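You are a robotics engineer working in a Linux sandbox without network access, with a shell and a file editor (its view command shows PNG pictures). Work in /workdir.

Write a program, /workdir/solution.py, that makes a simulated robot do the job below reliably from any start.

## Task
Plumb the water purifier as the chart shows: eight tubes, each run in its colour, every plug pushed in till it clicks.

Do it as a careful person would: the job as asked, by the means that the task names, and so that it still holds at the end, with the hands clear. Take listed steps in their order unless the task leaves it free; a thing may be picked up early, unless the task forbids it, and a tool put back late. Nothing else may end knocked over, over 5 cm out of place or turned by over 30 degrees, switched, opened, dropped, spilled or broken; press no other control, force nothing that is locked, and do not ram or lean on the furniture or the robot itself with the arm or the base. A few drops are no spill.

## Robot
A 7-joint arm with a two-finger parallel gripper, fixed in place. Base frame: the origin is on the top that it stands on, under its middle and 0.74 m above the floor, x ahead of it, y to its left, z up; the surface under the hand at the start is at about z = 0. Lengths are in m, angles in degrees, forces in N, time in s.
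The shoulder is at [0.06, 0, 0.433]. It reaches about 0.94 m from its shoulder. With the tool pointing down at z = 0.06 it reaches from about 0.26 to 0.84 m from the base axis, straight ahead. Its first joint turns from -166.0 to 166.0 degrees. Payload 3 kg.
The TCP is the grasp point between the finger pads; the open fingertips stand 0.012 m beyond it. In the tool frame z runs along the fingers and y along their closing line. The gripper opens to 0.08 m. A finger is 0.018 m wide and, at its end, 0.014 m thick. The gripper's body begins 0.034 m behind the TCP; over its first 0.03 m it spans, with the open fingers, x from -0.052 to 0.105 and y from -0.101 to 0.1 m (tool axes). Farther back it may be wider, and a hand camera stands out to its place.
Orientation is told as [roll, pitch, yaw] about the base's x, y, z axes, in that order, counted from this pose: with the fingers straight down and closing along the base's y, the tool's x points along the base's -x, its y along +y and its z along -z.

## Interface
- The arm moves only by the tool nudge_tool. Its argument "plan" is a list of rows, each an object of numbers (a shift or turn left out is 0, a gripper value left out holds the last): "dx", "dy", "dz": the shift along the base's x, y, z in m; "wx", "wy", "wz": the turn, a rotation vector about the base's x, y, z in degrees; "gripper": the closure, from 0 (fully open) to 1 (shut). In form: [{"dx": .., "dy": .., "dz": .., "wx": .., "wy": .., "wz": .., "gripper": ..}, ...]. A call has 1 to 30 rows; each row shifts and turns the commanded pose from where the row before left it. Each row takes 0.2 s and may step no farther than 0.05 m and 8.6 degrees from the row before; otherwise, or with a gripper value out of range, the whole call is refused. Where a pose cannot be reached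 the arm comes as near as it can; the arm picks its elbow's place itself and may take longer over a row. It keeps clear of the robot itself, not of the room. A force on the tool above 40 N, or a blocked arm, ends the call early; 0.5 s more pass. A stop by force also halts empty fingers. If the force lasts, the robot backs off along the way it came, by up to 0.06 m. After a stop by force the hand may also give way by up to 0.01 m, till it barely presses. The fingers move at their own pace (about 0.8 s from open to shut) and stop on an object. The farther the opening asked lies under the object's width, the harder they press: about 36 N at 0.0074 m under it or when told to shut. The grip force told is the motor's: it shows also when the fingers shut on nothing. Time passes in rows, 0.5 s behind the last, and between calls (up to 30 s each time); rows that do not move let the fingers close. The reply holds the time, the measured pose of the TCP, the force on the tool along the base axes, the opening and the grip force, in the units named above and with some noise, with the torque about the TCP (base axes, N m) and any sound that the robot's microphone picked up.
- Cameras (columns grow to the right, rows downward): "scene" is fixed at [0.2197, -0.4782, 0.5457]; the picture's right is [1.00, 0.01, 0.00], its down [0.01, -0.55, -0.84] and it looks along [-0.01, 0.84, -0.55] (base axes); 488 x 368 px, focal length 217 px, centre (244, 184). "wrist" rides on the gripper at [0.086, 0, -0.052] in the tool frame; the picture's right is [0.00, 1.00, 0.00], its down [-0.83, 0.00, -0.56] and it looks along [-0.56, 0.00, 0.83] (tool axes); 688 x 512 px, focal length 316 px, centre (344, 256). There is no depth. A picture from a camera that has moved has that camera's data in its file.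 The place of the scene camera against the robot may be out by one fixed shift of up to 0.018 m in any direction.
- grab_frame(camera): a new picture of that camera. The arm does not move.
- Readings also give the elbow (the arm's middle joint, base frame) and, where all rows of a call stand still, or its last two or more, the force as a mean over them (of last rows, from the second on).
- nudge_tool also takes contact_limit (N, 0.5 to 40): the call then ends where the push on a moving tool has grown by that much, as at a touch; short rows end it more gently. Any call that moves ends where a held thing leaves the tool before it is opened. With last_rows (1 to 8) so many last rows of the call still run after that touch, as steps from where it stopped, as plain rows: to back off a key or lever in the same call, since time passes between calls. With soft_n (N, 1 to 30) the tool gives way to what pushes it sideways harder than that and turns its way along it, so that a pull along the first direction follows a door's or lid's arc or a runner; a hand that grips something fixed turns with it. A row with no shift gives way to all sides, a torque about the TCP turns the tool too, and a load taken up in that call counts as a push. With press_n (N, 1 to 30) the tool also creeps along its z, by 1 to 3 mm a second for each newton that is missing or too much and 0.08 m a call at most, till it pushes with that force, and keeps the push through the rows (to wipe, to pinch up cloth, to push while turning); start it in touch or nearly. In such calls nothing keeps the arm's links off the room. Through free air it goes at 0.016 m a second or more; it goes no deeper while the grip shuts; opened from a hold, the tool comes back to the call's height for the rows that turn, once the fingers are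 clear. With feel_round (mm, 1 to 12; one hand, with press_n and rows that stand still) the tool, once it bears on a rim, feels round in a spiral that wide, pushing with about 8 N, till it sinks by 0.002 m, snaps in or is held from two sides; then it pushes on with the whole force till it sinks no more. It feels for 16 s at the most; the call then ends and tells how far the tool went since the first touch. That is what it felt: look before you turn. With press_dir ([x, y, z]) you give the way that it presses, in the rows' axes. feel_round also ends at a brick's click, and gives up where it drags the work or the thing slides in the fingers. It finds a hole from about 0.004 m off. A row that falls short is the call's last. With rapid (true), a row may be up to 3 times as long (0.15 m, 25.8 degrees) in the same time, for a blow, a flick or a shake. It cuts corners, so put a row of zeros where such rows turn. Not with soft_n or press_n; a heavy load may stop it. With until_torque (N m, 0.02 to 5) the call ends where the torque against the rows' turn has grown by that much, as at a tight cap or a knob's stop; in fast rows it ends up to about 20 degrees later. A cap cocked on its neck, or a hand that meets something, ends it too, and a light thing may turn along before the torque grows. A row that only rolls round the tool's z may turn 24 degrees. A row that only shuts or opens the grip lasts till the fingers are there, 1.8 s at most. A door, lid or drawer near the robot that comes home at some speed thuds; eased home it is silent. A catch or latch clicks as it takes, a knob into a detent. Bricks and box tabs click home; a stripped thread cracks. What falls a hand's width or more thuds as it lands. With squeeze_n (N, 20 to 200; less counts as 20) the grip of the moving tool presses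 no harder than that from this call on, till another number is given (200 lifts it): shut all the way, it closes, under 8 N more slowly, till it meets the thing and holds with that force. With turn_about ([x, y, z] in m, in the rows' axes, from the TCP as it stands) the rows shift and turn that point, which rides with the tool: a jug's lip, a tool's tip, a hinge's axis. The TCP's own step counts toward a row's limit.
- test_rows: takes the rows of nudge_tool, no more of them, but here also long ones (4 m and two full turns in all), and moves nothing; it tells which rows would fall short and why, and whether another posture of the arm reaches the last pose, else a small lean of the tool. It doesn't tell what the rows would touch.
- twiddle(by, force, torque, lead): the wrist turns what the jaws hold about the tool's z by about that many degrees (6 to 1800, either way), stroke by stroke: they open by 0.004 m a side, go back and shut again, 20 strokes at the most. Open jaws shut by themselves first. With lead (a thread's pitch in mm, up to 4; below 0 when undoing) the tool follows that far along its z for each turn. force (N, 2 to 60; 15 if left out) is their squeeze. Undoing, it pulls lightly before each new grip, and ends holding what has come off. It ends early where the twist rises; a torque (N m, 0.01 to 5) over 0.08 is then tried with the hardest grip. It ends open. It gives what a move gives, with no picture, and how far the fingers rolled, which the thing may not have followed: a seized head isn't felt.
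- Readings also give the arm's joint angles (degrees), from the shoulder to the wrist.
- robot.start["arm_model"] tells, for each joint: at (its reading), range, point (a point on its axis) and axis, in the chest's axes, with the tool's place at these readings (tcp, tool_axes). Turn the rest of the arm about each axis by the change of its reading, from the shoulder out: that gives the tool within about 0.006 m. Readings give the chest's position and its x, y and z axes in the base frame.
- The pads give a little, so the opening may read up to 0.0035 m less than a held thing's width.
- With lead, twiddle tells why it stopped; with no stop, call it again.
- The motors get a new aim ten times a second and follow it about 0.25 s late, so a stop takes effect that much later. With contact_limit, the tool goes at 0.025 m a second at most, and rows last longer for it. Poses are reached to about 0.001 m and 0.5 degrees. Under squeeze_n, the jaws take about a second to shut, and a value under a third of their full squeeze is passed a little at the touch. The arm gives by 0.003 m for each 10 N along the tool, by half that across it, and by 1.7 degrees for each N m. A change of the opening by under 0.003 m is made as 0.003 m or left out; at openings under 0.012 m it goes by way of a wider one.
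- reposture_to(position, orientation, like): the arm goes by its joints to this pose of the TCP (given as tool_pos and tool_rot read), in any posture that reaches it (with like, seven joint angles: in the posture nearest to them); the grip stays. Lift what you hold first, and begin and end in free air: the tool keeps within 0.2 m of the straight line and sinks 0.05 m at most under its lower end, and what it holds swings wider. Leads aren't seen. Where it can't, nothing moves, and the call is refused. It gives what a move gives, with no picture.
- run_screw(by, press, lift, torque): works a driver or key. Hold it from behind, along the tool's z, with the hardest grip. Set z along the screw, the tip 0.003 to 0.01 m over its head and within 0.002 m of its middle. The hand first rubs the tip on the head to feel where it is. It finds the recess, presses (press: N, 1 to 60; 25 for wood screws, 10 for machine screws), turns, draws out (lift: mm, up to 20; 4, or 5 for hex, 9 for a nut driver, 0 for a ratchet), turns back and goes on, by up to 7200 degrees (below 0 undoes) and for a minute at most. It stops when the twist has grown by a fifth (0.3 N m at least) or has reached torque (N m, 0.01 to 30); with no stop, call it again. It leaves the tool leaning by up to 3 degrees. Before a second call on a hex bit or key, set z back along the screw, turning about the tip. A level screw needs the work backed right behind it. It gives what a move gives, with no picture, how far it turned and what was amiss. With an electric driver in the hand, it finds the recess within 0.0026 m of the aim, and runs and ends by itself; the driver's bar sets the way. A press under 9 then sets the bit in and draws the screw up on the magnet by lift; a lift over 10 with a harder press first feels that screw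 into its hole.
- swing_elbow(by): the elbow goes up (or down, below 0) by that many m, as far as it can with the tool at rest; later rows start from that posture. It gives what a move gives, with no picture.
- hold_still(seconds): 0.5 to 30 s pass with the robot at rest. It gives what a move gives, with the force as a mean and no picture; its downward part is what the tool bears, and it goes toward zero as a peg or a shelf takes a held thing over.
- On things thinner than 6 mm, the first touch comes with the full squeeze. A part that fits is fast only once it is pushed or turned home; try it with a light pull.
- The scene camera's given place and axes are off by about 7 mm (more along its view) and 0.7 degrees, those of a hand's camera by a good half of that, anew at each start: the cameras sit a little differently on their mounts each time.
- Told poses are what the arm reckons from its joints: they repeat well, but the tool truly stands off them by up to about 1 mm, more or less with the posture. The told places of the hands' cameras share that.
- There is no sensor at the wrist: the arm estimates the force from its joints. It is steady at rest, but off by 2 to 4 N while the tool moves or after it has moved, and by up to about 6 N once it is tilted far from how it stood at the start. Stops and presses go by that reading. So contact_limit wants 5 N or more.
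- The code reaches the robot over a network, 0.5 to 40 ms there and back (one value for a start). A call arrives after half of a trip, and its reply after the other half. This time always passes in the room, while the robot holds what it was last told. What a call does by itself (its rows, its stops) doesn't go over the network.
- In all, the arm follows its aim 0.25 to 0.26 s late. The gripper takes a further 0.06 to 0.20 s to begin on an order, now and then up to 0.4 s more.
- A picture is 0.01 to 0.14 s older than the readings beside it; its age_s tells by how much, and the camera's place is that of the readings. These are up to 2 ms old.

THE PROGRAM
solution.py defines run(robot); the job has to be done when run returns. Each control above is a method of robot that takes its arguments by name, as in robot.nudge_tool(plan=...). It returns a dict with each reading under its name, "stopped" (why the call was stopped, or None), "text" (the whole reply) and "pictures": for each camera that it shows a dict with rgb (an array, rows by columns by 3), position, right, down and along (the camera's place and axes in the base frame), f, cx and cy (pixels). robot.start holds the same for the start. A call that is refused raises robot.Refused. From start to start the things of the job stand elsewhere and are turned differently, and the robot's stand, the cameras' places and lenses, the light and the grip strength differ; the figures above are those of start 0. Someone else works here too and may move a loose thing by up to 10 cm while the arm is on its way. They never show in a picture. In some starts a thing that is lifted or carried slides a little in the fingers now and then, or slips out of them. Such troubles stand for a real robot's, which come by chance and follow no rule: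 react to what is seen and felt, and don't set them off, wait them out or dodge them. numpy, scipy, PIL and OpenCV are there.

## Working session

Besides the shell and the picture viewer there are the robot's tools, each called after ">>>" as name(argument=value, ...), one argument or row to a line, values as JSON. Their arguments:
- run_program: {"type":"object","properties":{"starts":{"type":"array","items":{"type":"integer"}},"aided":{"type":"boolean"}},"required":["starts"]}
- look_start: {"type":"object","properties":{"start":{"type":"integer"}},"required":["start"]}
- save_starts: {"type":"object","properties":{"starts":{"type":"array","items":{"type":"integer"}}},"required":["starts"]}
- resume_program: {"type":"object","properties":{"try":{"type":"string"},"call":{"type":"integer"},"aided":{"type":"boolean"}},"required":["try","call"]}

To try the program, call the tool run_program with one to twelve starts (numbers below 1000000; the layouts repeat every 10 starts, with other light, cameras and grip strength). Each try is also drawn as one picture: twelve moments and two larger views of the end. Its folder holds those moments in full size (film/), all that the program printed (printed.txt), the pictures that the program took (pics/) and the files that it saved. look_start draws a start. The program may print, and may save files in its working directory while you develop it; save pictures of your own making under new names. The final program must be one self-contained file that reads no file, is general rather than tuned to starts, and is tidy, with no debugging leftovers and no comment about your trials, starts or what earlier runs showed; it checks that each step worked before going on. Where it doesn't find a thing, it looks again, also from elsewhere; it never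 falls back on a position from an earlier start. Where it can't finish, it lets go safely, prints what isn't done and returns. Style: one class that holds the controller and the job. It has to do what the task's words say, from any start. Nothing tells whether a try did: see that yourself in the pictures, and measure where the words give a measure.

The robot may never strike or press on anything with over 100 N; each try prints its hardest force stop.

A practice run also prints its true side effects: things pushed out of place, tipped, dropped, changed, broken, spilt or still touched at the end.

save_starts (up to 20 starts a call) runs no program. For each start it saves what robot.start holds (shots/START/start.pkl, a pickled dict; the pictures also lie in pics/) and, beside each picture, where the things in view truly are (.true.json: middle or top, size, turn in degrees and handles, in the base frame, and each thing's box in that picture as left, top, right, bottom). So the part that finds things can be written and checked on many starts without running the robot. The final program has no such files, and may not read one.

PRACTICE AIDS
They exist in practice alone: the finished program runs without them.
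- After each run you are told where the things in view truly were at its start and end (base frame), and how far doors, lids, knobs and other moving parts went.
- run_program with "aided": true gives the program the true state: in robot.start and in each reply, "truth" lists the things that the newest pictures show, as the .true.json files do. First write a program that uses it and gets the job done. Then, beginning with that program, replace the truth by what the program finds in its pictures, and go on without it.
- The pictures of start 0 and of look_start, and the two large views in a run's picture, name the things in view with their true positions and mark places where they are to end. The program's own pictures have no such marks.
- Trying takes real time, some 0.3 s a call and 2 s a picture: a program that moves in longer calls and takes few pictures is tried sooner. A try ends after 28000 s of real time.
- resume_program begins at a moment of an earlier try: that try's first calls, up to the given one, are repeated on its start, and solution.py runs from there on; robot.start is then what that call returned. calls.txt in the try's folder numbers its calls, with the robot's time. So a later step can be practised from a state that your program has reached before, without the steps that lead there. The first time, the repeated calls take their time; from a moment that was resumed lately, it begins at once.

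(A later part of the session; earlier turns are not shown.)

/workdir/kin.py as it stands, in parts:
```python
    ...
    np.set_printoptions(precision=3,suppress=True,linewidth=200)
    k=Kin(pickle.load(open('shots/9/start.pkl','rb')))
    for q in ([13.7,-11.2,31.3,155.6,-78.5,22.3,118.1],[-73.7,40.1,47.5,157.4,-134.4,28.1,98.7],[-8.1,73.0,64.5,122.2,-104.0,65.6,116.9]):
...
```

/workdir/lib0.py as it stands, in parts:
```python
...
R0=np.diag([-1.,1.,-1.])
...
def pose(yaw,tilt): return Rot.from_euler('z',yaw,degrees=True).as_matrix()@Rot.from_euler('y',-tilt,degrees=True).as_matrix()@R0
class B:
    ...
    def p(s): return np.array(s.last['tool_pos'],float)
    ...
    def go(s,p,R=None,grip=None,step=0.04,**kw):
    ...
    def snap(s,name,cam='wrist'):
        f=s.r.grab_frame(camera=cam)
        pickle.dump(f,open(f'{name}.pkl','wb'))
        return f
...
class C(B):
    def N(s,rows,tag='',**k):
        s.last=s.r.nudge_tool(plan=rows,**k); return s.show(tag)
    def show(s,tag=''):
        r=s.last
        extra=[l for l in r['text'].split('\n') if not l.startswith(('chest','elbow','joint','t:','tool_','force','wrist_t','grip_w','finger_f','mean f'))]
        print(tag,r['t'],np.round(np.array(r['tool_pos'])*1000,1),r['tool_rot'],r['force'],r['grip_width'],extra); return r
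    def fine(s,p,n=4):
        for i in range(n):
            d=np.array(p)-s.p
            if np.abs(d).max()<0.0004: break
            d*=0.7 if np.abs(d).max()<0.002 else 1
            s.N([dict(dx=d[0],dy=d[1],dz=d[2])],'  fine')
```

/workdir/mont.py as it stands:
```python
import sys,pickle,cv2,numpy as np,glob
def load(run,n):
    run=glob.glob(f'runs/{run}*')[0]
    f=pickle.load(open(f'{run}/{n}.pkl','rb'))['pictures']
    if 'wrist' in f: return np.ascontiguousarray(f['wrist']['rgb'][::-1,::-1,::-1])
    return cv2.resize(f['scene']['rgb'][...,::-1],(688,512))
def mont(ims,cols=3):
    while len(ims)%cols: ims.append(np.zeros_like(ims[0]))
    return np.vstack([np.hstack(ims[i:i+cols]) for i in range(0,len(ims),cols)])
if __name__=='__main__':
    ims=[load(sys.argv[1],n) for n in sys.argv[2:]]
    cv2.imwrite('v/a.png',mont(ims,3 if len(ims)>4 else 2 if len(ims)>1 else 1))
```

View /workdir/v/a.png

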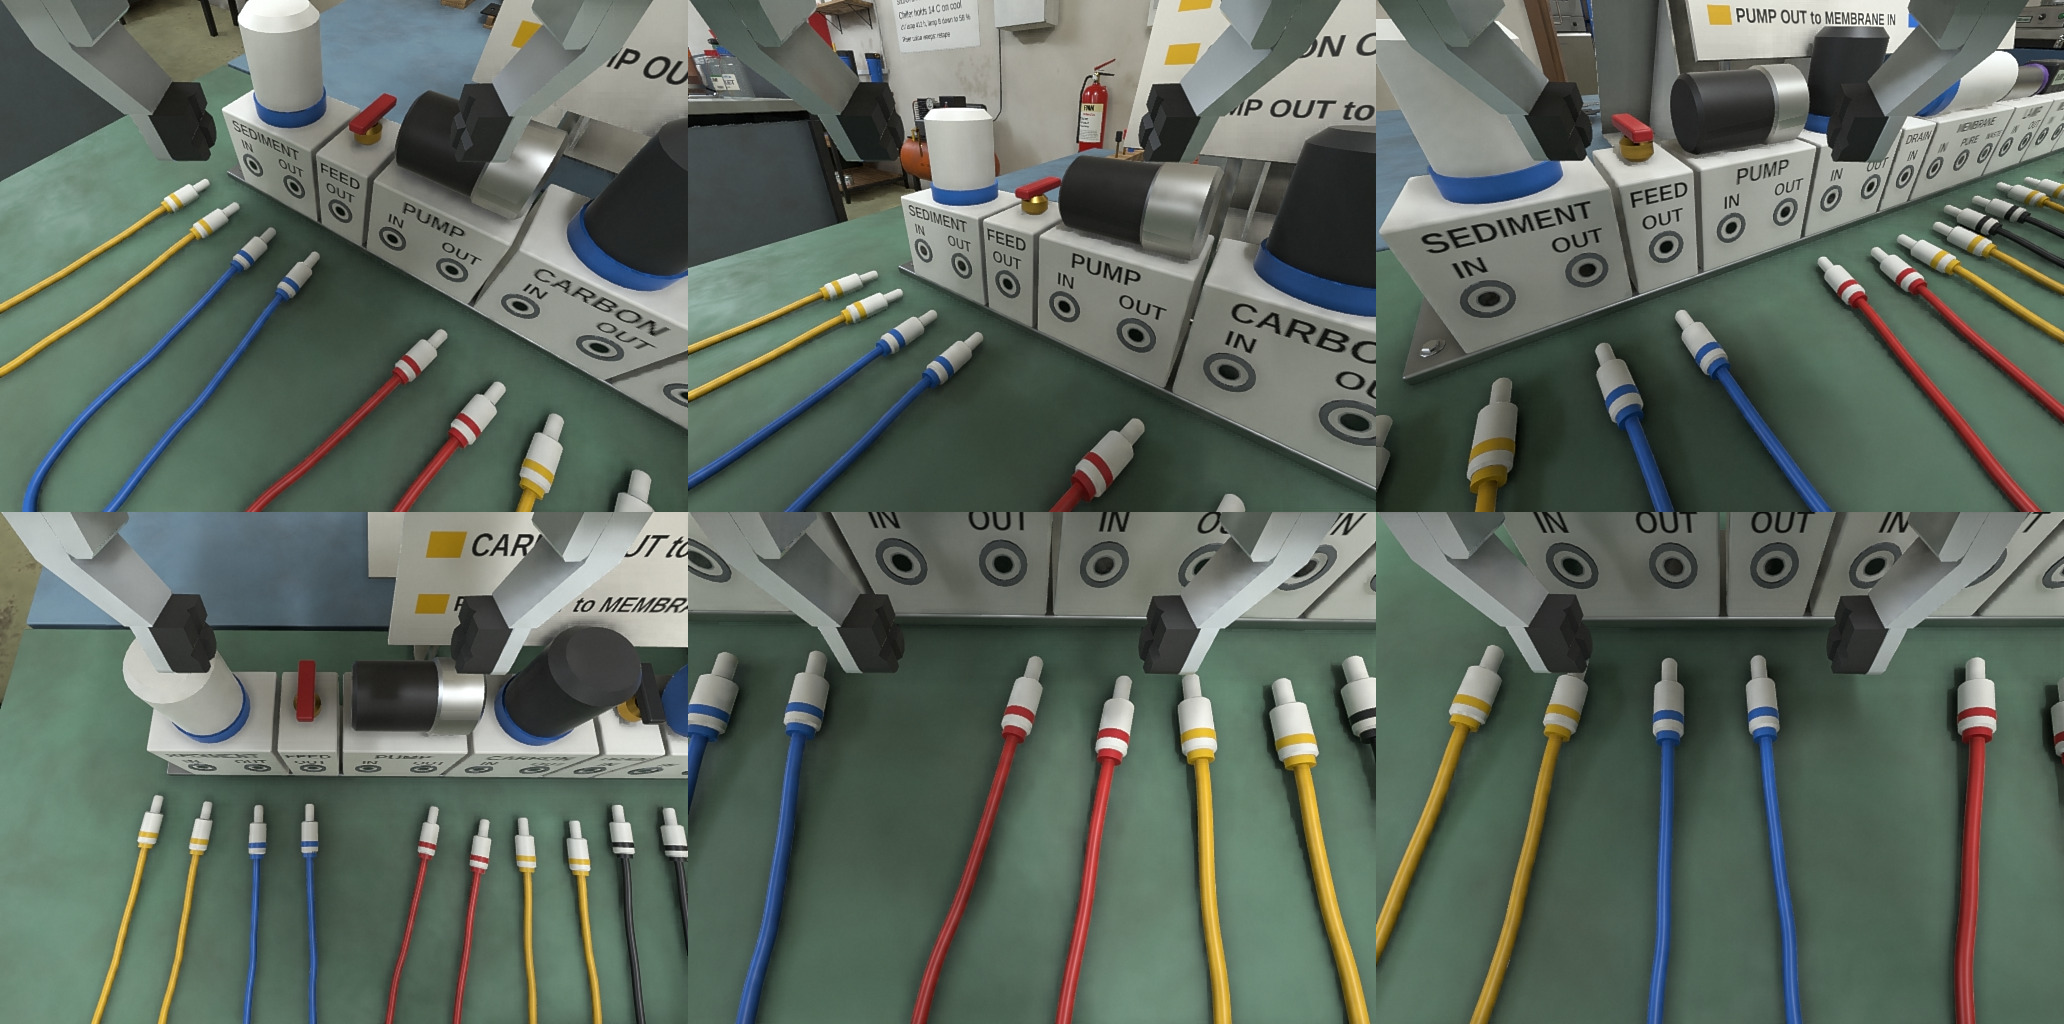

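```bash
cd /workdir; cat lib0.py > solution.py; cat >> solution.py <<'EOF'
def run(robot):
    b=C(robot)
    import io,contextlib
    for dy,dz in [(0,0),(0,0.001),(0,-0.001),(0,0.002),(0.001,0),(-0.001,0),(0.002,0),(-0.002,0),(0,0.003)]:
        with contextlib.redirect_stdout(io.StringIO()):
            b.fine([0.364,0.3735+dy,0.0477+dz])
        print('try',dy,dz,b.p)
        r=b.N([{'dx':0.002}]*4,'probe',contact_limit=6)
        b.N([{'dx':-(b.p[0]-0.364)}],'back')
    b.fine([0.364,0.3735,0.0477]); b.snap('p0')
    for i in range(16):
        r=b.N([{'dx':0.002}],'dx2')
        if r['stopped'] or abs(r['force'][0])>25: break
    b.snap('p1'); b.snap('s1','scene')
EOF
```

```text
(no output)
```

>>> resume_program(
  try="005_start9",
  call=16,
)

```text
start 9: the program ran to its end; ended at 67 s after 68 calls; force stops 0; side effects: ro red tube a is still touched; picture: runs/010_start9/film.png
truly, at the start (base frame, m): red tube middle [0.227, 0.272, 0.004]; stem plug middle [0.349, 0.267, 0.008], turned -104.0 degrees; stem plug middle [0.338, 0.22, 0.008], turned -104.0 degrees; yellow tube middle [0.235, 0.516, 0.004]; stem plug middle [0.357, 0.526, 0.008], turned -97.0 degrees; stem plug middle [0.352, 0.478, 0.008], turned -97.0 degrees; yellow tube middle [0.218, 0.162, 0.004]; stem plug middle [0.339, 0.18, 0.008], turned -93.0 degrees; stem plug middle [0.337, 0.132, 0.008], turned -93.0 degrees; yellow tube middle [0.233, -0.023, 0.004]; stem plug middle [0.355, -0.019, 0.008], turned -100.0 degrees; stem plug middle [0.347, -0.066, 0.008], turned -100.0 degrees; black tube middle [0.23, 0.072, 0.004]; stem plug middle [0.352, 0.09, 0.008], turned -93.0 degrees; stem plug middle [0.349, 0.042, 0.008], turned -93.0 degrees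; blue tube middle [0.229, 0.398, 0.004]
truly, at the end (base frame, m): red tube middle [0.259, 0.343, 0.015]; stem plug middle [0.394, 0.374, 0.04], turned -90.0 degrees; stem plug middle [0.352, 0.478, 0.008], turned -97.0 degrees; yellow tube middle [0.218, 0.162, 0.004]; yellow tube middle [0.233, -0.023, 0.004]; stem plug middle [0.355, -0.019, 0.008], turned -100.0 degrees; stem plug middle [0.347, -0.066, 0.008], turned -100.0 degrees; black tube middle [0.23, 0.072, 0.004]; blue tube middle [0.229, 0.398, 0.004]; stem plug middle [0.349, 0.427, 0.008], turned -88.0 degrees; stem plug middle [0.35, 0.379, 0.008], turned -88.0 degrees; blue tube middle [0.132, -0.183, 0.004]; stem plug middle [0.254, -0.182, 0.008], turned -101.0 degrees; stem plug middle [0.245, -0.229, 0.008], turned -100.0 degrees; blue tube middle [0.218, -0.147, 0.004]; stem plug middle [0.317, -0.121, 0.008], turned -59.0 degrees
476]
probe 41.2 [367.3 376.3  47. ] [0.1, -22.0, 0.3] [-1.3, 0.8, 1.5] 0.0137 ["stopped in row 4: the force on the tool changed by as much as was asked; the commanded pose now lies on the row's line, as far along as the tool got"]
back 42.0 [364.  375.4  47.3] [0.1, -22.0, 0.3] [0.5, 1.9, 0.3] 0.0137 []
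try -0.002 0 [0.3635 0.372  0.0477]
probe 46.4 [368.1 372.2  47.5] [0.2, -21.9, 0.5] [0.8, 0.6, 0.5] 0.0137 ["stopped in row 4: the force on the tool changed by as much as was asked; the commanded pose now lies on the row's line, as far along as the tool got"]
back 47.1 [364.2 371.8  47.4] [0.1, -21.9, 0.0] [1.3, 0.7, 0.2] 0.0137 []
try 0 0.003 [0.3647 0.3742 0.0503]
probe 51.6 [367.  373.6  50. ] [0.2, -21.9, 0.0] [0.7, 0.0, 1.8] 0.0137 ["stopped in row 4: the force on the tool changed by as much as was asked; the commanded pose now lies on the row's line, as far along as the tool got"]
back 52.3 [364.  374.1  50.8] [0.2, -21.9, 0.0] [0.8, 0.4, 0.7] 0.0137 []
  fine 53.0 [364.1 372.9  47.4] [0.2, -21.9, 0.0] [-0.5, 0.8, 1.0] 0.0137 []
  fine 53.8 [364.2 372.9  47.3] [0.2, -21.9, 0.0] [-0.5, 0.8, 1.0] 0.0137 []
  fine 54.5 [364.3 374.1  47.5] [0.2, -21.9, 0.0] [-0.5, 1.0, 1.6] 0.0137 []
  fine 55.2 [364.3 374.   47.5] [0.2, -21.9, 0.0] [-0.6, 1.1, 1.7] 0.0137 []
dx2 56.0 [365.7 374.   48.3] [0.2, -21.9, 0.0] [-0.9, 1.0, 1.3] 0.0137 []
dx2 56.8 [367.9 373.7  48.3] [0.2, -21.9, 0.0] [-1.0, 0.8, 1.0] 0.0137 []
dx2 57.5 [369.4 373.3  48.2] [0.2, -21.9, 0.0] [-0.8, 0.5, 0.3] 0.0137 []
dx2 58.2 [371.3 373.7  48. ] [0.2, -21.8, 0.1] [-2.1, -0.6, 1.5] 0.0137 []
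dx2 59.0 [372.3 373.6  48. ] [0.1, -21.8, 0.1] [-3.9, -0.1, 1.5] 0.0137 []
dx2 59.7 [374.9 373.6  48.2] [0.2, -21.8, 0.1] [-2.2, 1.6, 2.0] 0.0137 []
dx2 60.5 [376.4 373.6  47.9] [0.2, -21.8, 0.1] [-3.7, 1.9, 2.0] 0.0137 []
dx2 61.2 [377.1 373.5  48.3] [0.1, -21.8, 0.2] [-6.0, 1.3, 2.3] 0.0137 []
dx2 61.9 [378.1 373.9  48. ] [0.0, -21.7, 0.2] [-10.1, -0.7, 3.8] 0.0137 []
dx2 62.7 [378.8 373.7  48.1] [0.0, -21.6, 0.2] [-12.3, -0.7, 3.7] 0.0137 []
dx2 63.4 [382.2 373.6  48.2] [0.0, -21.7, 0.2] [-8.7, -0.9, 2.4] 0.0137 ['heard: snap']
dx2 64.1 [383.3 373.7  48.2] [0.0, -21.6, 0.2] [-10.0, -1.6, 2.2] 0.0137 []
dx2 64.9 [383.4 373.7  48.3] [-0.1, -21.5, 0.3] [-15.6, -2.5, 3.9] 0.0137 []
dx2 65.6 [383.4 373.6  48.3] [-0.2, -21.5, 0.3] [-19.5, -2.1, 3.0] 0.0137 []
dx2 66.4 [384.1 373.4  48.2] [-0.3, -21.2, 0.3] [-24.8, -5.1, 6.2] 0.0138 []
dx2 67.1 [385.9 373.6  48.2] [-0.4, -21.2, 0.4] [-25.1, -5.6, 5.0] 0.0138 []
```

```bash
cd /workdir; cut -c1-170 $(ls -d runs/* | tail -1)/printed.txt | head -28
```

```text
try 0 0 [0.364  0.374  0.0479]
probe 16.8 [369.5 373.4  47.9] [0.1, -22.0, 0.3] [0.1, 1.3, 1.0] 0.0137 ["stopped in row 4: the force on the tool changed by as much as was asked; the commanded pose now 
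back 17.6 [364.1 372.9  47.5] [0.1, -22.0, 0.3] [0.8, 1.2, 0.9] 0.0137 []
try 0 0.001 [0.364  0.3738 0.0485]
probe 21.9 [371.1 373.3  48.1] [0.1, -21.9, 0.4] [-2.7, 1.8, 0.4] 0.0137 []
back 22.6 [365.5 372.9  48. ] [0.1, -22.0, 0.3] [0.3, 1.5, 1.4] 0.0137 []
try 0 -0.001 [0.3641 0.3732 0.0465]
probe 25.6 [367.8 373.5  46.7] [0.1, -22.0, 0.3] [-0.4, 0.0, 0.4] 0.0137 ["stopped in row 4: the force on the tool changed by as much as was asked; the commanded pose now
back 26.3 [364.  373.1  46.5] [0.1, -22.0, 0.3] [-0.9, -0.3, 1.7] 0.0137 []
try 0 0.002 [0.3638 0.3737 0.0494]
probe 29.3 [368.8 373.7  48.9] [0.1, -21.9, 0.3] [-1.8, 1.5, 1.1] 0.0137 ["stopped in row 4: the force on the tool changed by as much as was asked; the commanded pose now
back 30.0 [363.8 373.2  49.8] [0.1, -22.0, 0.2] [1.5, 0.8, -0.1] 0.0137 []
try 0.001 0 [0.3639 0.3745 0.0477]
probe 32.1 [367.8 374.9  47.4] [0.1, -22.0, 0.3] [-0.3, 0.7, 0.9] 0.0137 ["stopped in row 4: the force on the tool changed by as much as was asked; the commanded pose now
back 32.9 [363.8 375.   47.2] [0.1, -22.0, 0.3] [-0.2, -0.9, 1.0] 0.0137 []
try -0.001 0 [0.3643 0.3724 0.0479]
probe 36.9 [370.7 373.3  48. ] [0.2, -21.9, 0.4] [-0.8, 3.8, 0.8] 0.0137 ["stopped in row 4: the force on the tool changed by as much as was asked; the commanded pose now
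back 37.6 [364.5 371.4  47.9] [0.0, -22.0, 0.3] [-0.4, 0.7, 0.8] 0.0137 []
try 0.002 0 [0.3641 0.3755 0.0476]
probe 41.2 [367.3 376.3  47. ] [0.1, -22.0, 0.3] [-1.3, 0.8, 1.5] 0.0137 ["stopped in row 4: the force on the tool changed by as much as was asked; the commanded pose now
back 42.0 [364.  375.4  47.3] [0.1, -22.0, 0.3] [0.5, 1.9, 0.3] 0.0137 []
try -0.002 0 [0.3635 0.372  0.0477]
probe 46.4 [368.1 372.2  47.5] [0.2, -21.9, 0.5] [0.8, 0.6, 0.5] 0.0137 ["stopped in row 4: the force on the tool changed by as much as was asked; the commanded pose now 
back 47.1 [364.2 371.8  47.4] [0.1, -21.9, 0.0] [1.3, 0.7, 0.2] 0.0137 []
try 0 0.003 [0.3647 0.3742 0.0503]
probe 51.6 [367.  373.6  50. ] [0.2, -21.9, 0.0] [0.7, 0.0, 1.8] 0.0137 ["stopped in row 4: the force on the tool changed by as much as was asked; the commanded pose now 
back 52.3 [364.  374.1  50.8] [0.2, -21.9, 0.0] [0.8, 0.4, 0.7] 0.0137 []
  fine 53.0 [364.1 372.9  47.4] [0.2, -21.9, 0.0] [-0.5, 0.8, 1.0] 0.0137 []
```

```bash
cd /workdir; grep -n "" runs/010_start9/calls.txt | tail -12; cat lib0.py > solution.py; cat >> solution.py <<'EOF'
def run(robot):
    b=C(robot)
    b.N([{'dx':-0.004}],'relax')
    b.N([{'dx':-0.001}]*4,'pull')
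    b.N([{'dx':0.002}],'relax')
    b.N([{'gripper':0.65}],'open'); b.snap('p0')
    b.N([{'dx':-0.01,'dz':0.012}]*2+[{'dz':0.03}]*2,'up'); b.snap('p1')
    def over(n,y):
        b.go([0.33,y,0.22],pose(0,-20)); b.snap(n)
    over('p2',0.33)
    def pick(c,yaw):
        u=np.array([np.cos(np.radians(yaw)),np.sin(np.radians(yaw)),0]); R=pose(yaw,22)
        g=np.array([c[0],c[1],0.0155])-0.013*u
        b.go(g+[0,0,0.1],R,grip=0.6); b.show('hover'); b.go(g+[0,0,0.02],R); b.go(g,R,step=0.01); b.show('down'); b.N([{'gripper':1}],'shut')
    pick([0.357,0.526],-7)
    b.go(b.p+[0,0,0.06],step=0.02)
    b.snap('s0','scene')
    b.go([0.355,0.3734-0.144,0.08],pose(0,22),step=0.02); b.snap('s1','scene')
    b.go([0.362,0.3734-0.144,0.0481],pose(0,22),step=0.02); b.fine([0.362,0.3734-0.144,0.0481]); b.snap('p3'); print(b.last['joint angles'])
    for i in range(16):
        r=b.N([{'dx':0.002}],'dx2')
        if r['stopped'] or abs(r['force'][0])>20 or 'snap' in r['text']: break
    b.N([{'gripper':0.65}],'open')
    b.N([{'dx':-0.012,'dz':0.012}]*2+[{'dz':0.03}]*2,'up')
    over('p4',0.3); b.snap('s2','scene')
EOF
```

```text
73:73 60.5 s nudge_tool
74:74 61.2 s nudge_tool
75:75 61.9 s nudge_tool
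76:76 62.7 s nudge_tool
77:77 63.4 s nudge_tool
78:78 64.1 s nudge_tool
79:79 64.9 s nudge_tool
80:80 65.6 s nudge_tool
81:81 66.4 s nudge_tool
82:82 67.1 s nudge_tool
83:83 67.1 s grab_frame
84:84 67.2 s grab_frame
```

>>> resume_program(
  try="010_start9",
  call=77,
)

```text
start 9: the program ran to its end; ended at 97 s after 38 calls; force stops 0; side effects: none; picture: runs/011_start9/film.png
truly, at the start (base frame, m): red tube middle [0.227, 0.272, 0.004]; stem plug middle [0.349, 0.267, 0.008], turned -104.0 degrees; stem plug middle [0.338, 0.22, 0.008], turned -104.0 degrees; yellow tube middle [0.235, 0.516, 0.004]; stem plug middle [0.357, 0.526, 0.008], turned -97.0 degrees; stem plug middle [0.352, 0.478, 0.008], turned -97.0 degrees; yellow tube middle [0.218, 0.162, 0.004]; stem plug middle [0.339, 0.18, 0.008], turned -93.0 degrees; stem plug middle [0.337, 0.132, 0.008], turned -93.0 degrees; yellow tube middle [0.233, -0.023, 0.004]; stem plug middle [0.355, -0.019, 0.008], turned -100.0 degrees; stem plug middle [0.347, -0.066, 0.008], turned -100.0 degrees; black tube middle [0.23, 0.072, 0.004]; stem plug middle [0.352, 0.09, 0.008], turned -93.0 degrees; stem plug middle [0.349, 0.042, 0.008], turned -93.0 degrees; blue tube middle [0.229, 0.398, 0.004]
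truly, at the end (base frame, m): red tube middle [0.273, 0.309, 0.025]; stem plug middle [0.392, 0.374, 0.04], turned -90.0 degrees; stem plug middle [0.38, 0.224, 0.007], turned -121.0 degrees; yellow tube middle [0.266, 0.314, 0.032]; stem plug middle [0.393, 0.23, 0.04], turned -91.0 degrees; stem plug middle [0.343, 0.437, 0.008], turned 138.0 degrees; yellow tube middle [0.218, 0.162, 0.004]; stem plug middle [0.339, 0.18, 0.008], turned -93.0 degrees; stem plug middle [0.337, 0.132, 0.008], turned -93.0 degrees; yellow tube middle [0.233, -0.023, 0.004]; stem plug middle [0.355, -0.019, 0.008], turned -100.0 degrees; stem plug middle [0.347, -0.066, 0.008], turned -100.0 degrees; black tube middle [0.23, 0.072, 0.004]; stem plug middle [0.352, 0.09, 0.008], turned -93.0 degrees; stem plug middle [0.349, 0.042, 0.008], turned -93.0 degrees; blue tube middle [0.229, 0.381, 0.004]
relax 64.1 [382.  373.9  47.9] [0.2, -21.8, 0.1] [-0.1, 1.1, 0.8] 0.0137 []
pull 65.5 [381.6 373.8  48. ] [0.4, -22.1, -0.1] [9.4, 2.6, -0.1] 0.0137 []
relax 66.2 [381.6 373.8  48. ] [0.2, -22.0, -0.1] [5.0, 0.7, 1.0] 0.0137 []
open 67.6 [381.7 373.7  47.9] [0.2, -21.9, 0.0] [0.5, -0.3, 1.4] 0.0277 []
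up 69.0 [359.4 373.  131.9] [0.2, -21.9, 0.0] [0.2, 0.2, 0.7] 0.0277 []
hover 72.5 [345.4 527.6 115.7] [-0.2, -21.8, -7.3] [0.3, 1.1, 0.4] 0.0317 []
down 74.8 [344.6 527.2  15.3] [0.3, -21.9, -7.0] [0.2, 0.8, 0.0] 0.0317 []
shut 75.9 [344.6 527.3  15.3] [-0.2, -21.9, -6.8] [0.0, 0.7, 0.7] 0.0139 []
  fine 82.3 [362.3 229.4  48.6] [0.0, -21.8, 0.3] [-1.3, 1.1, 0.7] 0.0139 []
  fine 83.1 [362.1 229.5  47.4] [-0.1, -21.8, 0.3] [-1.0, 1.5, 1.5] 0.0139 []
  fine 83.8 [362.2 229.5  48.3] [-0.1, -21.8, 0.3] [-1.2, 1.6, 0.9] 0.0139 []
[86.1, 53.0, -38.8, 154.3, -20.1, -32.7, 81.0]
dx2 84.6 [364.2 229.3  48.3] [-0.1, -21.8, 0.3] [-0.6, 0.9, 1.1] 0.0139 []
dx2 85.3 [365.8 229.2  48.2] [-0.1, -21.8, 0.3] [0.2, 0.9, 0.4] 0.0139 []
dx2 86.1 [367.5 229.3  47.3] [-0.1, -22.0, 0.4] [-1.7, 1.9, -1.8] 0.0139 []
dx2 86.8 [368.5 229.6  47.6] [-0.1, -21.9, 0.5] [-3.0, 1.3, -1.7] 0.0139 []
dx2 87.5 [370.1 229.6  47.4] [-0.1, -21.8, 0.5] [-6.2, 1.7, -0.9] 0.0139 []
dx2 88.3 [372.5 229.3  47.5] [-0.1, -21.8, 0.5] [-3.6, 1.8, -1.8] 0.0139 []
dx2 89.0 [374.3 229.3  47.3] [-0.1, -21.8, 0.6] [-4.8, 2.1, -1.8] 0.0139 []
dx2 89.8 [374.7 229.3  47.4] [-0.2, -21.7, 0.6] [-6.8, 2.0, -1.7] 0.0139 []
dx2 90.5 [375.7 229.4  47.3] [-0.3, -21.6, 0.6] [-10.1, 0.7, -0.8] 0.0139 []
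dx2 91.2 [376.6 229.2  47.6] [-0.3, -21.5, 0.7] [-13.9, 0.6, 0.3] 0.0139 []
dx2 92.0 [379.1 229.5  47.4] [-0.6, -22.4, 0.6] [-18.8, 5.0, -4.9] 0.0139 ['heard: snap']
open 93.8 [379.3 229.5  47.5] [-0.7, -22.7, 0.5] [-0.9, 0.4, 1.1] 0.0279 []
up 95.1 [359.7 229.4 131.7] [0.0, -22.2, 0.3] [-0.9, 1.3, 0.0] 0.0279 []
```

```bash
cd /workdir; cut -c1-170 $(ls -d runs/* | tail -1)/printed.txt | head -12;  python3 mont.py 011 p1 p2 s1 p3 p4 s2
```

```text
relax 64.1 [382.  373.9  47.9] [0.2, -21.8, 0.1] [-0.1, 1.1, 0.8] 0.0137 []
pull 65.5 [381.6 373.8  48. ] [0.4, -22.1, -0.1] [9.4, 2.6, -0.1] 0.0137 []
relax 66.2 [381.6 373.8  48. ] [0.2, -22.0, -0.1] [5.0, 0.7, 1.0] 0.0137 []
open 67.6 [381.7 373.7  47.9] [0.2, -21.9, 0.0] [0.5, -0.3, 1.4] 0.0277 []
up 69.0 [359.4 373.  131.9] [0.2, -21.9, 0.0] [0.2, 0.2, 0.7] 0.0277 []
hover 72.5 [345.4 527.6 115.7] [-0.2, -21.8, -7.3] [0.3, 1.1, 0.4] 0.0317 []
down 74.8 [344.6 527.2  15.3] [0.3, -21.9, -7.0] [0.2, 0.8, 0.0] 0.0317 []
shut 75.9 [344.6 527.3  15.3] [-0.2, -21.9, -6.8] [0.0, 0.7, 0.7] 0.0139 []
  fine 82.3 [362.3 229.4  48.6] [0.0, -21.8, 0.3] [-1.3, 1.1, 0.7] 0.0139 []
  fine 83.1 [362.1 229.5  47.4] [-0.1, -21.8, 0.3] [-1.0, 1.5, 1.5] 0.0139 []
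  fine 83.8 [362.2 229.5  48.3] [-0.1, -21.8, 0.3] [-1.2, 1.6, 0.9] 0.0139 []
[86.1, 53.0, -38.8, 154.3, -20.1, -32.7, 81.0]
```

View /workdir/v/a.png

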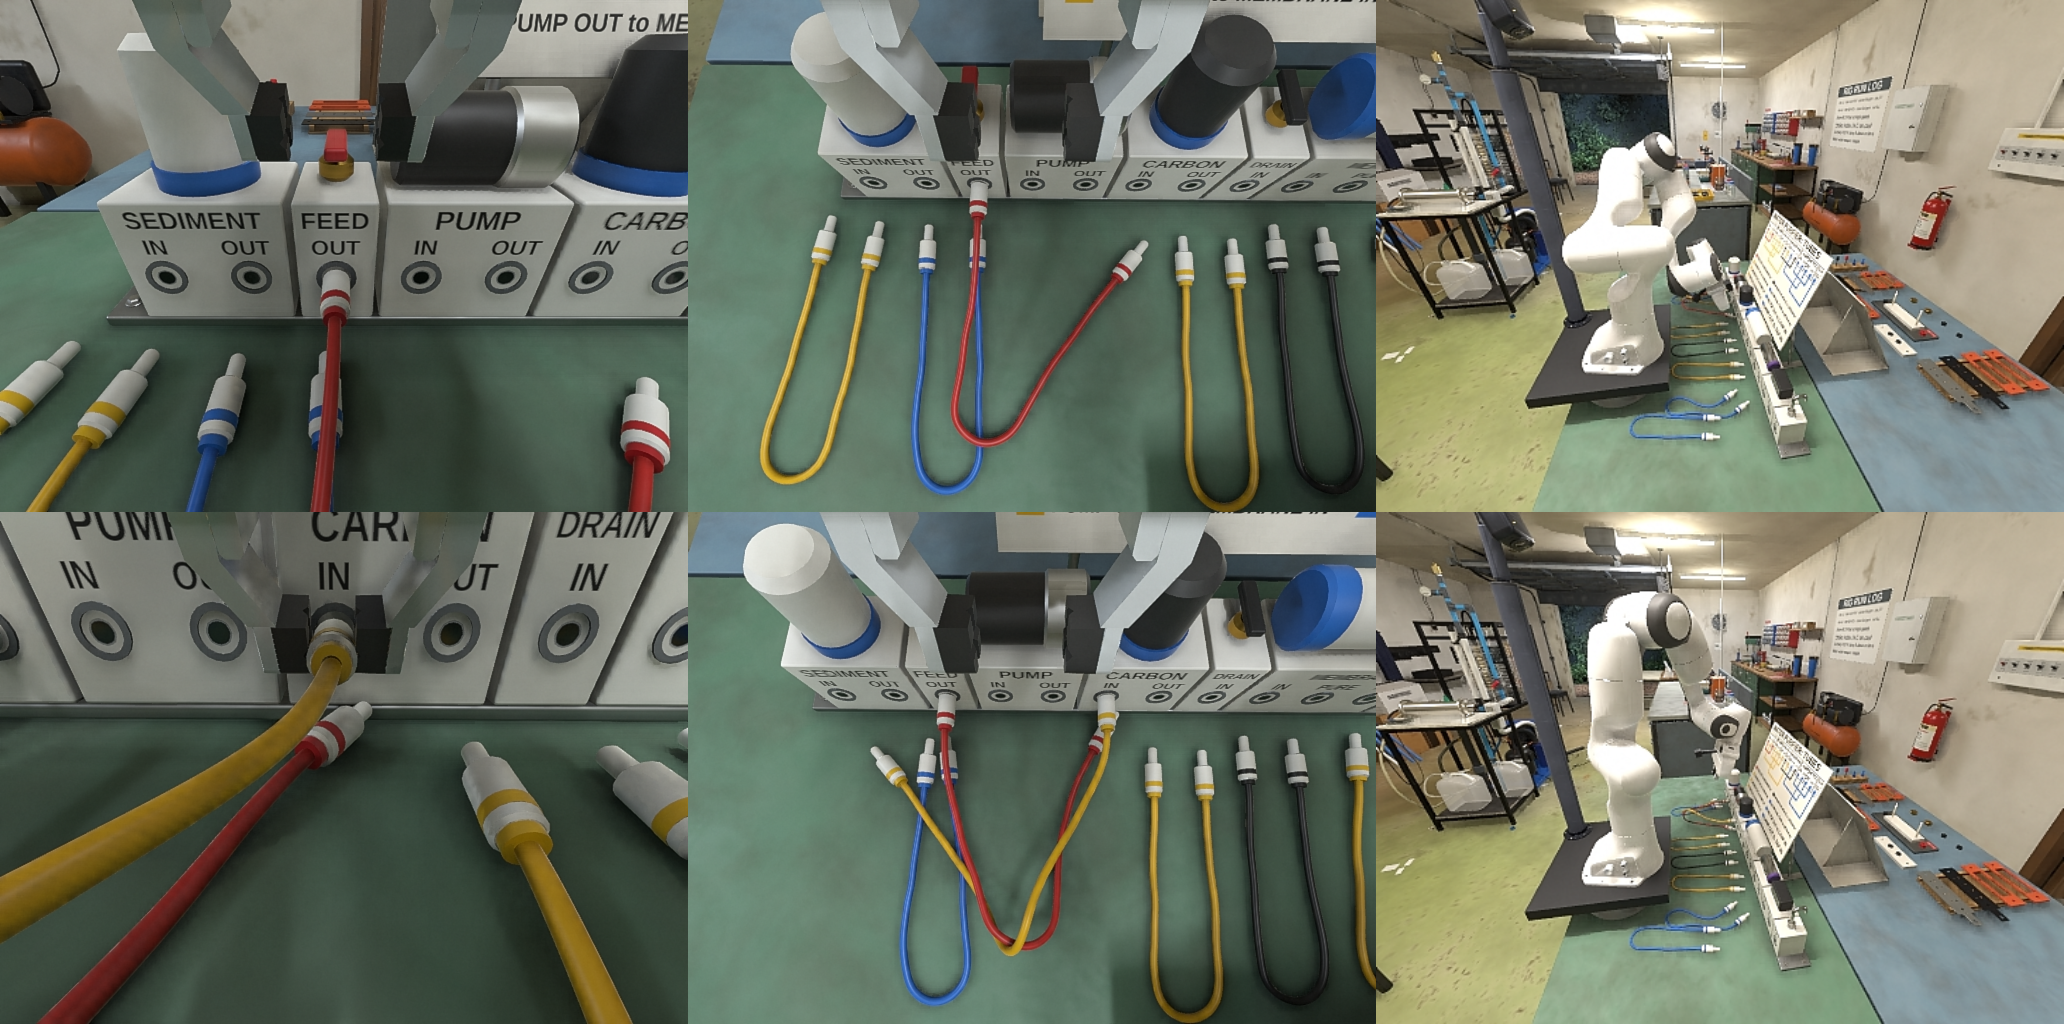

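```bash
cd /workdir; cat > kin2.py <<'EOF'
import numpy as np, pickle
from scipy.spatial.transform import Rotation as Rot
from lib0 import pose
class Kin:
    def __init__(s,st):
        m=st['arm_model']; c=np.array(st['chest position']); A=np.array(st['chest axes']).T
        s.at=np.array(m['at']); s.rng=np.array(m['range'])
        s.pt=np.array(m['point'])@A.T+c; s.ax=np.array(m['axis'])@A.T
        s.ax/=np.linalg.norm(s.ax,axis=1)[:,None]
        s.tcp=A@np.array(m['tcp'])+c; s.Rt=A@np.array(m['tool_axes']).T
        s.K=np.array([np.cross(np.eye(3),a) for a in s.ax])
    def fk(s,q):
        q=np.atleast_2d(q); n=len(q); a=np.radians(q-s.at)
        R=np.tile(np.eye(3),(n,1,1)); t=np.zeros((n,3)); P=np.zeros((n,7,3));X=P.copy()
        for i in range(7):
            P[:,i]=R@s.pt[i]+t; X[:,i]=R@s.ax[i]
            Q=np.eye(3)+np.sin(a[:,i])[:,None,None]*s.K[i]+(1-np.cos(a[:,i]))[:,None,None]*(s.K[i]@s.K[i])
            R=R@Q; t=P[:,i]-R@s.pt[i]
        return R@s.tcp+t,R@s.Rt,P,X
    def ik(s,p,R,q,it=80):
        q=np.array(q,float)
        for _ in range(it):
            t,Q,P,X=s.fk(q)
            e=np.c_[p-t,0.3*Rot.from_matrix(R@Q.transpose(0,2,1)).as_rotvec()]
            J=np.concatenate([np.cross(X,t[:,None]-P),0.3*X],2)
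            dq=np.degrees(J@np.linalg.solve(J.transpose(0,2,1)@J+1e-4*np.eye(6),e[...,None]))[...,0]
            dq*=np.minimum(1,20/np.abs(dq).max(1,keepdims=True))
            q=np.clip(q+dq,s.rng[:,0],s.rng[:,1])
        return q,np.linalg.norm(e,axis=1)
if __name__=='__main__':
    import matplotlib
EOF
python3 -c "import matplotlib" ; cat > plotk.py <<'EOF'
from kin2 import *
import cv2
k=Kin(pickle.load(open('shots/9/start.pkl','rb')))
rng=np.random.default_rng(0)
rows=[]
for (x,z,yaw,tilt) in [(0.38,0.048,0,25),(0.30,0.015,0,22),(0.33,0.22,0,-20),(0.45,0.048,0,25)]:
    row=[]
    for y in (-0.35,-0.2,0,0.12,0.25,0.45):
        q0=rng.uniform(k.rng[:,0],k.rng[:,1],(1500,7)); q0[:,1]=np.abs(q0[:,1])*0.7
        q,e=k.ik(np.array([x,y,z]),pose(yaw,tilt),q0); q=q[(e<1e-3)]
        t,Q,P,X=k.fk(q)
        sh=np.array([0.06,0,0.433]); w=P[:,4]-sh; w/=np.linalg.norm(w,axis=1)[:,None]
        side=np.cross([0,0,1],w); side/=np.linalg.norm(side,axis=1)[:,None]; up=np.cross(w,side)
        el=P[:,3]-sh; sw=np.degrees(np.arctan2((el*side).sum(1),(el*up).sum(1)))
        mar=np.minimum(q-k.rng[:,0],k.rng[:,1]-q).min(1)
        im=np.full((260,340,3),255,np.uint8)
        cv2.line(im,(0,130),(340,130),(200,200,200));cv2.line(im,(214,0),(214,260),(200,200,200))
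        for d in(-90,-45,45,90): cv2.line(im,(0,130-d),(340,130-d),(230,230,230))
        for a,b,m in zip(q[:,6],sw,mar): cv2.circle(im,(int(a+214),int(130-b)),2,(0,0,255) if m<6 else (0,160,255) if m<12 else (0,160,0),-1)
        cv2.putText(im,f'{x} {y} t{tilt}',(5,15),0,0.5,(0,0,0)); cv2.rectangle(im,(0,0),(339,259),(0,0,0)); row.append(im)
    rows.append(np.hstack(row))
cv2.imwrite('v/a.png',np.vstack(rows))
EOF
python3 plotk.py
```

```text
Traceback (most recent call last):
  File "<string>", line 1, in <module>
    import matplotlib
ModuleNotFoundError: No module named 'matplotlib'
```

View /workdir/v/a.png

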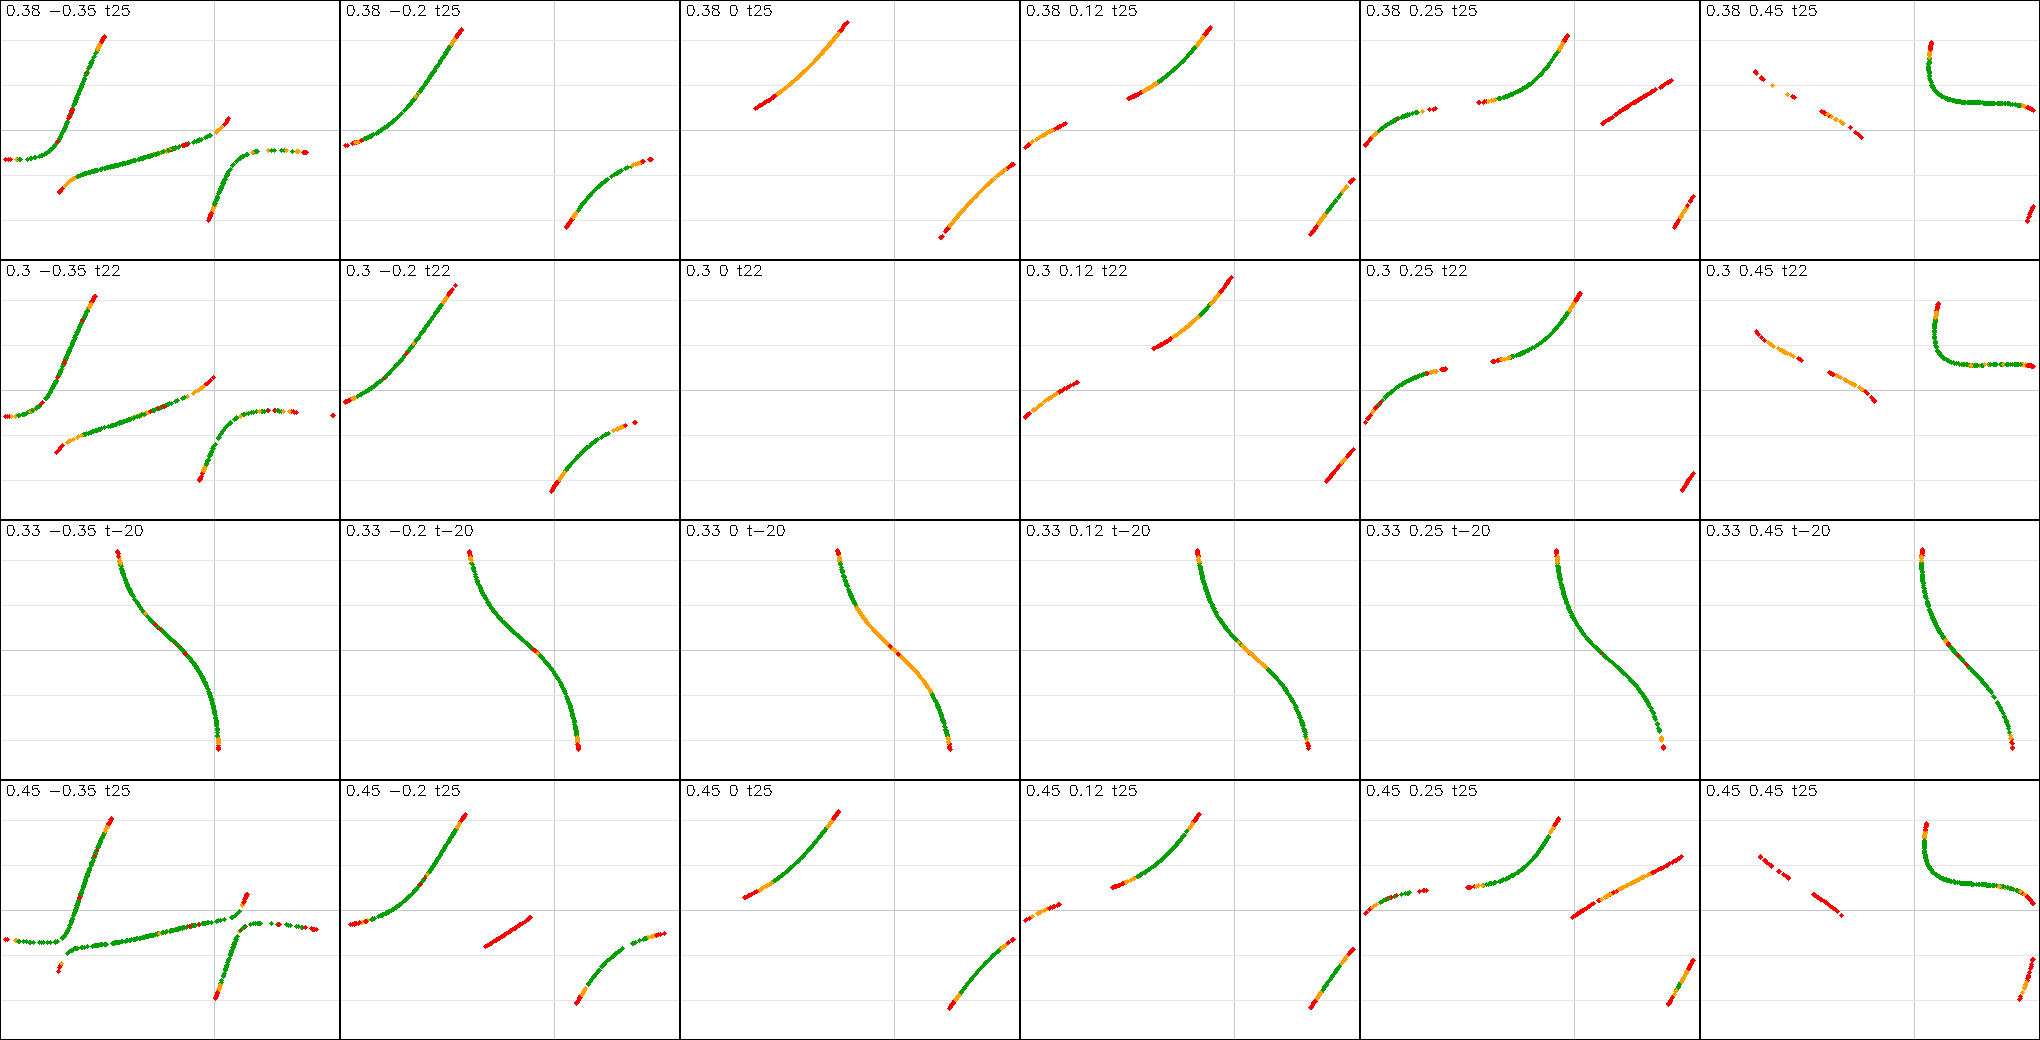

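```bash
cd /workdir; cat lib0.py > solution.py; sed -n '/^class Kin/,/^if __name/p' kin2.py | head -n -1 >> solution.py; cat >> solution.py <<'EOF'
def R2rpy(R): return Rot.from_matrix(R@R0).as_euler('xyz',degrees=True)
def run(robot):
    b=C(robot); k=Kin(robot.start); rng=np.random.default_rng(0)
    def post(p,R,want=65):
        q0=rng.uniform(k.rng[:,0],k.rng[:,1],(300,7)); q0[:,1]=np.abs(q0[:,1])*0.7
        q,e=k.ik(np.array(p),R,q0,50); q=q[(e<1e-3)&(q[:,1]>0)]
        t,Q,P,X=k.fk(q)
        sh=np.array([0.06,0,0.433]); w=P[:,4]-sh; w/=np.linalg.norm(w,axis=1)[:,None]
        side=np.cross([0,0,1],w); side/=np.linalg.norm(side,axis=1)[:,None]; up=np.cross(w,side)
        el=P[:,3]-sh; sw=np.degrees(np.arctan2((el*side).sum(1),(el*up).sum(1)))
        mar=np.minimum(q-k.rng[:,0],k.rng[:,1]-q).min(1)
        return q[np.argmin(np.abs(sw-want)+5*np.maximum(0,12-mar))]
    def rep(p,R,tag=''):
        q=post(p,R)
        try:
            b.last=robot.reposture_to(position=[float(v) for v in p],orientation=[float(v) for v in R2rpy(R)],like=[float(v) for v in q]); b.show(tag); print('   ',np.round(q),b.last['joint angles'])
        except robot.Refused as e: print('refused',p,e)
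    b.N([{'gripper':0.83}])
    rep([0.33,0.3,0.25],pose(0,0)); rep([0.33,0.25,0.15],pose(0,22))
    prev=0.25
    for i in (5,7,9,10,11,12,15):
        y=0.4695-0.048*i
        for tilt in ((18,22,25,28) if i in(5,10) else (22,25)):
            rep([0.35,y,0.06],pose(0,tilt),f'port {i} tilt {tilt}')
            b.go([0.36,y,0.048],pose(0,tilt))
            b.N([{'dx':0.002}]*14,'   TOUCH',contact_limit=5)
            if tilt==25: b.snap(f's{i}','scene')
            b.go([0.35,y,0.06],pose(0,tilt))
EOF
```

```text
(no output)
```

>>> run_program(
  starts=[9],
)

```text
start 9: the program ran to its end; ended at 107 s after 82 calls; force stops 0; side effects: none; picture: runs/012_start9/film.png
truly, at the start (base frame, m): red tube middle [0.227, 0.272, 0.004]; stem plug middle [0.349, 0.267, 0.008], turned -104.0 degrees; stem plug middle [0.338, 0.22, 0.008], turned -104.0 degrees; yellow tube middle [0.235, 0.516, 0.004]; stem plug middle [0.357, 0.526, 0.008], turned -97.0 degrees; stem plug middle [0.352, 0.478, 0.008], turned -97.0 degrees; yellow tube middle [0.218, 0.162, 0.004]; stem plug middle [0.339, 0.18, 0.008], turned -93.0 degrees; stem plug middle [0.337, 0.132, 0.008], turned -93.0 degrees; yellow tube middle [0.233, -0.023, 0.004]; stem plug middle [0.355, -0.019, 0.008], turned -100.0 degrees; stem plug middle [0.347, -0.066, 0.008], turned -100.0 degrees; black tube middle [0.23, 0.072, 0.004]; stem plug middle [0.352, 0.09, 0.008], turned -93.0 degrees; stem plug middle [0.349, 0.042, 0.008], turned -93.0 degrees; blue tube middle [0.229, 0.398, 0.004]
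truly, at the end (base frame, m): red tube middle [0.227, 0.272, 0.004]; yellow tube middle [0.235, 0.516, 0.004]; yellow tube middle [0.218, 0.162, 0.004]; yellow tube middle [0.233, -0.023, 0.004]; black tube middle [0.23, 0.072, 0.004]; blue tube middle [0.229, 0.398, 0.004]; blue tube middle [0.132, -0.183, 0.004]; stem plug middle [0.254, -0.182, 0.008], turned -101.0 degrees; stem plug middle [0.245, -0.229, 0.008], turned -100.0 degrees; blue tube middle [0.218, -0.147, 0.004]; stem plug middle [0.341, -0.162, 0.008], turned -59.0 degrees
stopped in row 14: the force on the tool changed by as much as was asked; the commanded pose now lies on the row's line, as far along as the tool got"]
port 11 tilt 22 70.7 [349.9 -58.8  59.8] [0.1, -22.0, -0.1] [0.1, 0.6, 1.1] 0.0135 []
    [ 85.  68. -49. 162. 150.  55. -93.] [84.1, 67.3, -49.3, 161.4, 149.4, 54.8, -94.4]
   TOUCH 75.0 [386.9 -58.4  48. ] [0.0, -22.1, 0.0] [-1.4, 1.2, 1.1] 0.0135 ["stopped in row 14: the force on the tool changed by as much as was asked; the commanded pose now lies on the row's line, as far along as the tool got"]
port 11 tilt 25 76.7 [349.7 -58.5  60.1] [0.1, -24.8, 0.1] [-0.4, 0.5, 1.7] 0.0135 []
    [  81.   64.  -48.  162.  154.   53. -101.] [80.2, 63.4, -48.4, 161.6, 153.5, 53.3, -101.8]
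   TOUCH 81.3 [386.5 -58.7  47.5] [0.1, -25.3, -0.4] [-1.4, 1.5, 0.2] 0.0136 ["stopped in row 14: the force on the tool changed by as much as was asked; the commanded pose now lies on the row's line, as far along as the tool got"]
port 12 tilt 22 83.1 [ 349.6 -106.4   59.9] [0.3, -22.1, 0.1] [0.3, 1.2, 1.8] 0.0135 []
    [  72.   67.  -52.  160.  146.   59. -104.] [72.0, 67.9, -51.6, 160.4, 145.7, 59.8, -103.7]
   TOUCH 87.4 [ 386.9 -107.2   48.3] [-0.3, -22.1, -0.2] [-0.6, 0.9, 0.2] 0.0135 ["stopped in row 14: the force on the tool changed by as much as was asked; the commanded pose now lies on the row's line, as far along as the tool got"]
port 12 tilt 25 89.1 [ 350.  -106.9   60.5] [-0.2, -25.1, 0.2] [-0.1, 0.6, 0.9] 0.0135 []
    [  73.   69.  -51.  161.  151.   61. -105.] [71.7, 67.7, -50.7, 161.1, 150.3, 60.4, -106.5]
   TOUCH 93.5 [ 386.5 -106.1   47. ] [-0.1, -25.1, 0.1] [-1.1, 1.3, 1.4] 0.0135 ["stopped in row 14: the force on the tool changed by as much as was asked; the commanded pose now lies on the row's line, as far along as the tool got"]
port 15 tilt 22 96.0 [ 349.7 -250.5   59.8] [0.2, -22.0, 0.0] [-0.4, 2.1, 1.1] 0.0135 []
    [  39.   71.  -58.  150.  130.   67. -121.] [37.9, 68.9, -57.8, 149.3, 129.7, 65.8, -121.8]
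   TOUCH 100.5 [ 386.9 -250.1   48. ] [-0.4, -22.0, 0.1] [-0.6, 1.8, -0.4] 0.0136 ["stopped in row 14: the force on the tool changed by as much as was asked; the commanded pose now lies on the row's line, as far along as the tool got"]
port 15 tilt 25 102.2 [ 350.  -250.6   59.9] [-0.2, -24.8, 0.0] [-0.4, 0.8, 0.5] 0.0135 []
    [  40.   73.  -58.  151.  135.   71. -121.] [39.0, 71.2, -57.9, 150.3, 133.9, 69.3, -122.5]
   TOUCH 106.2 [ 386.4 -250.3   48.2] [0.2, -25.2, -0.1] [-3.9, 3.0, 1.7] 0.0138 []
```

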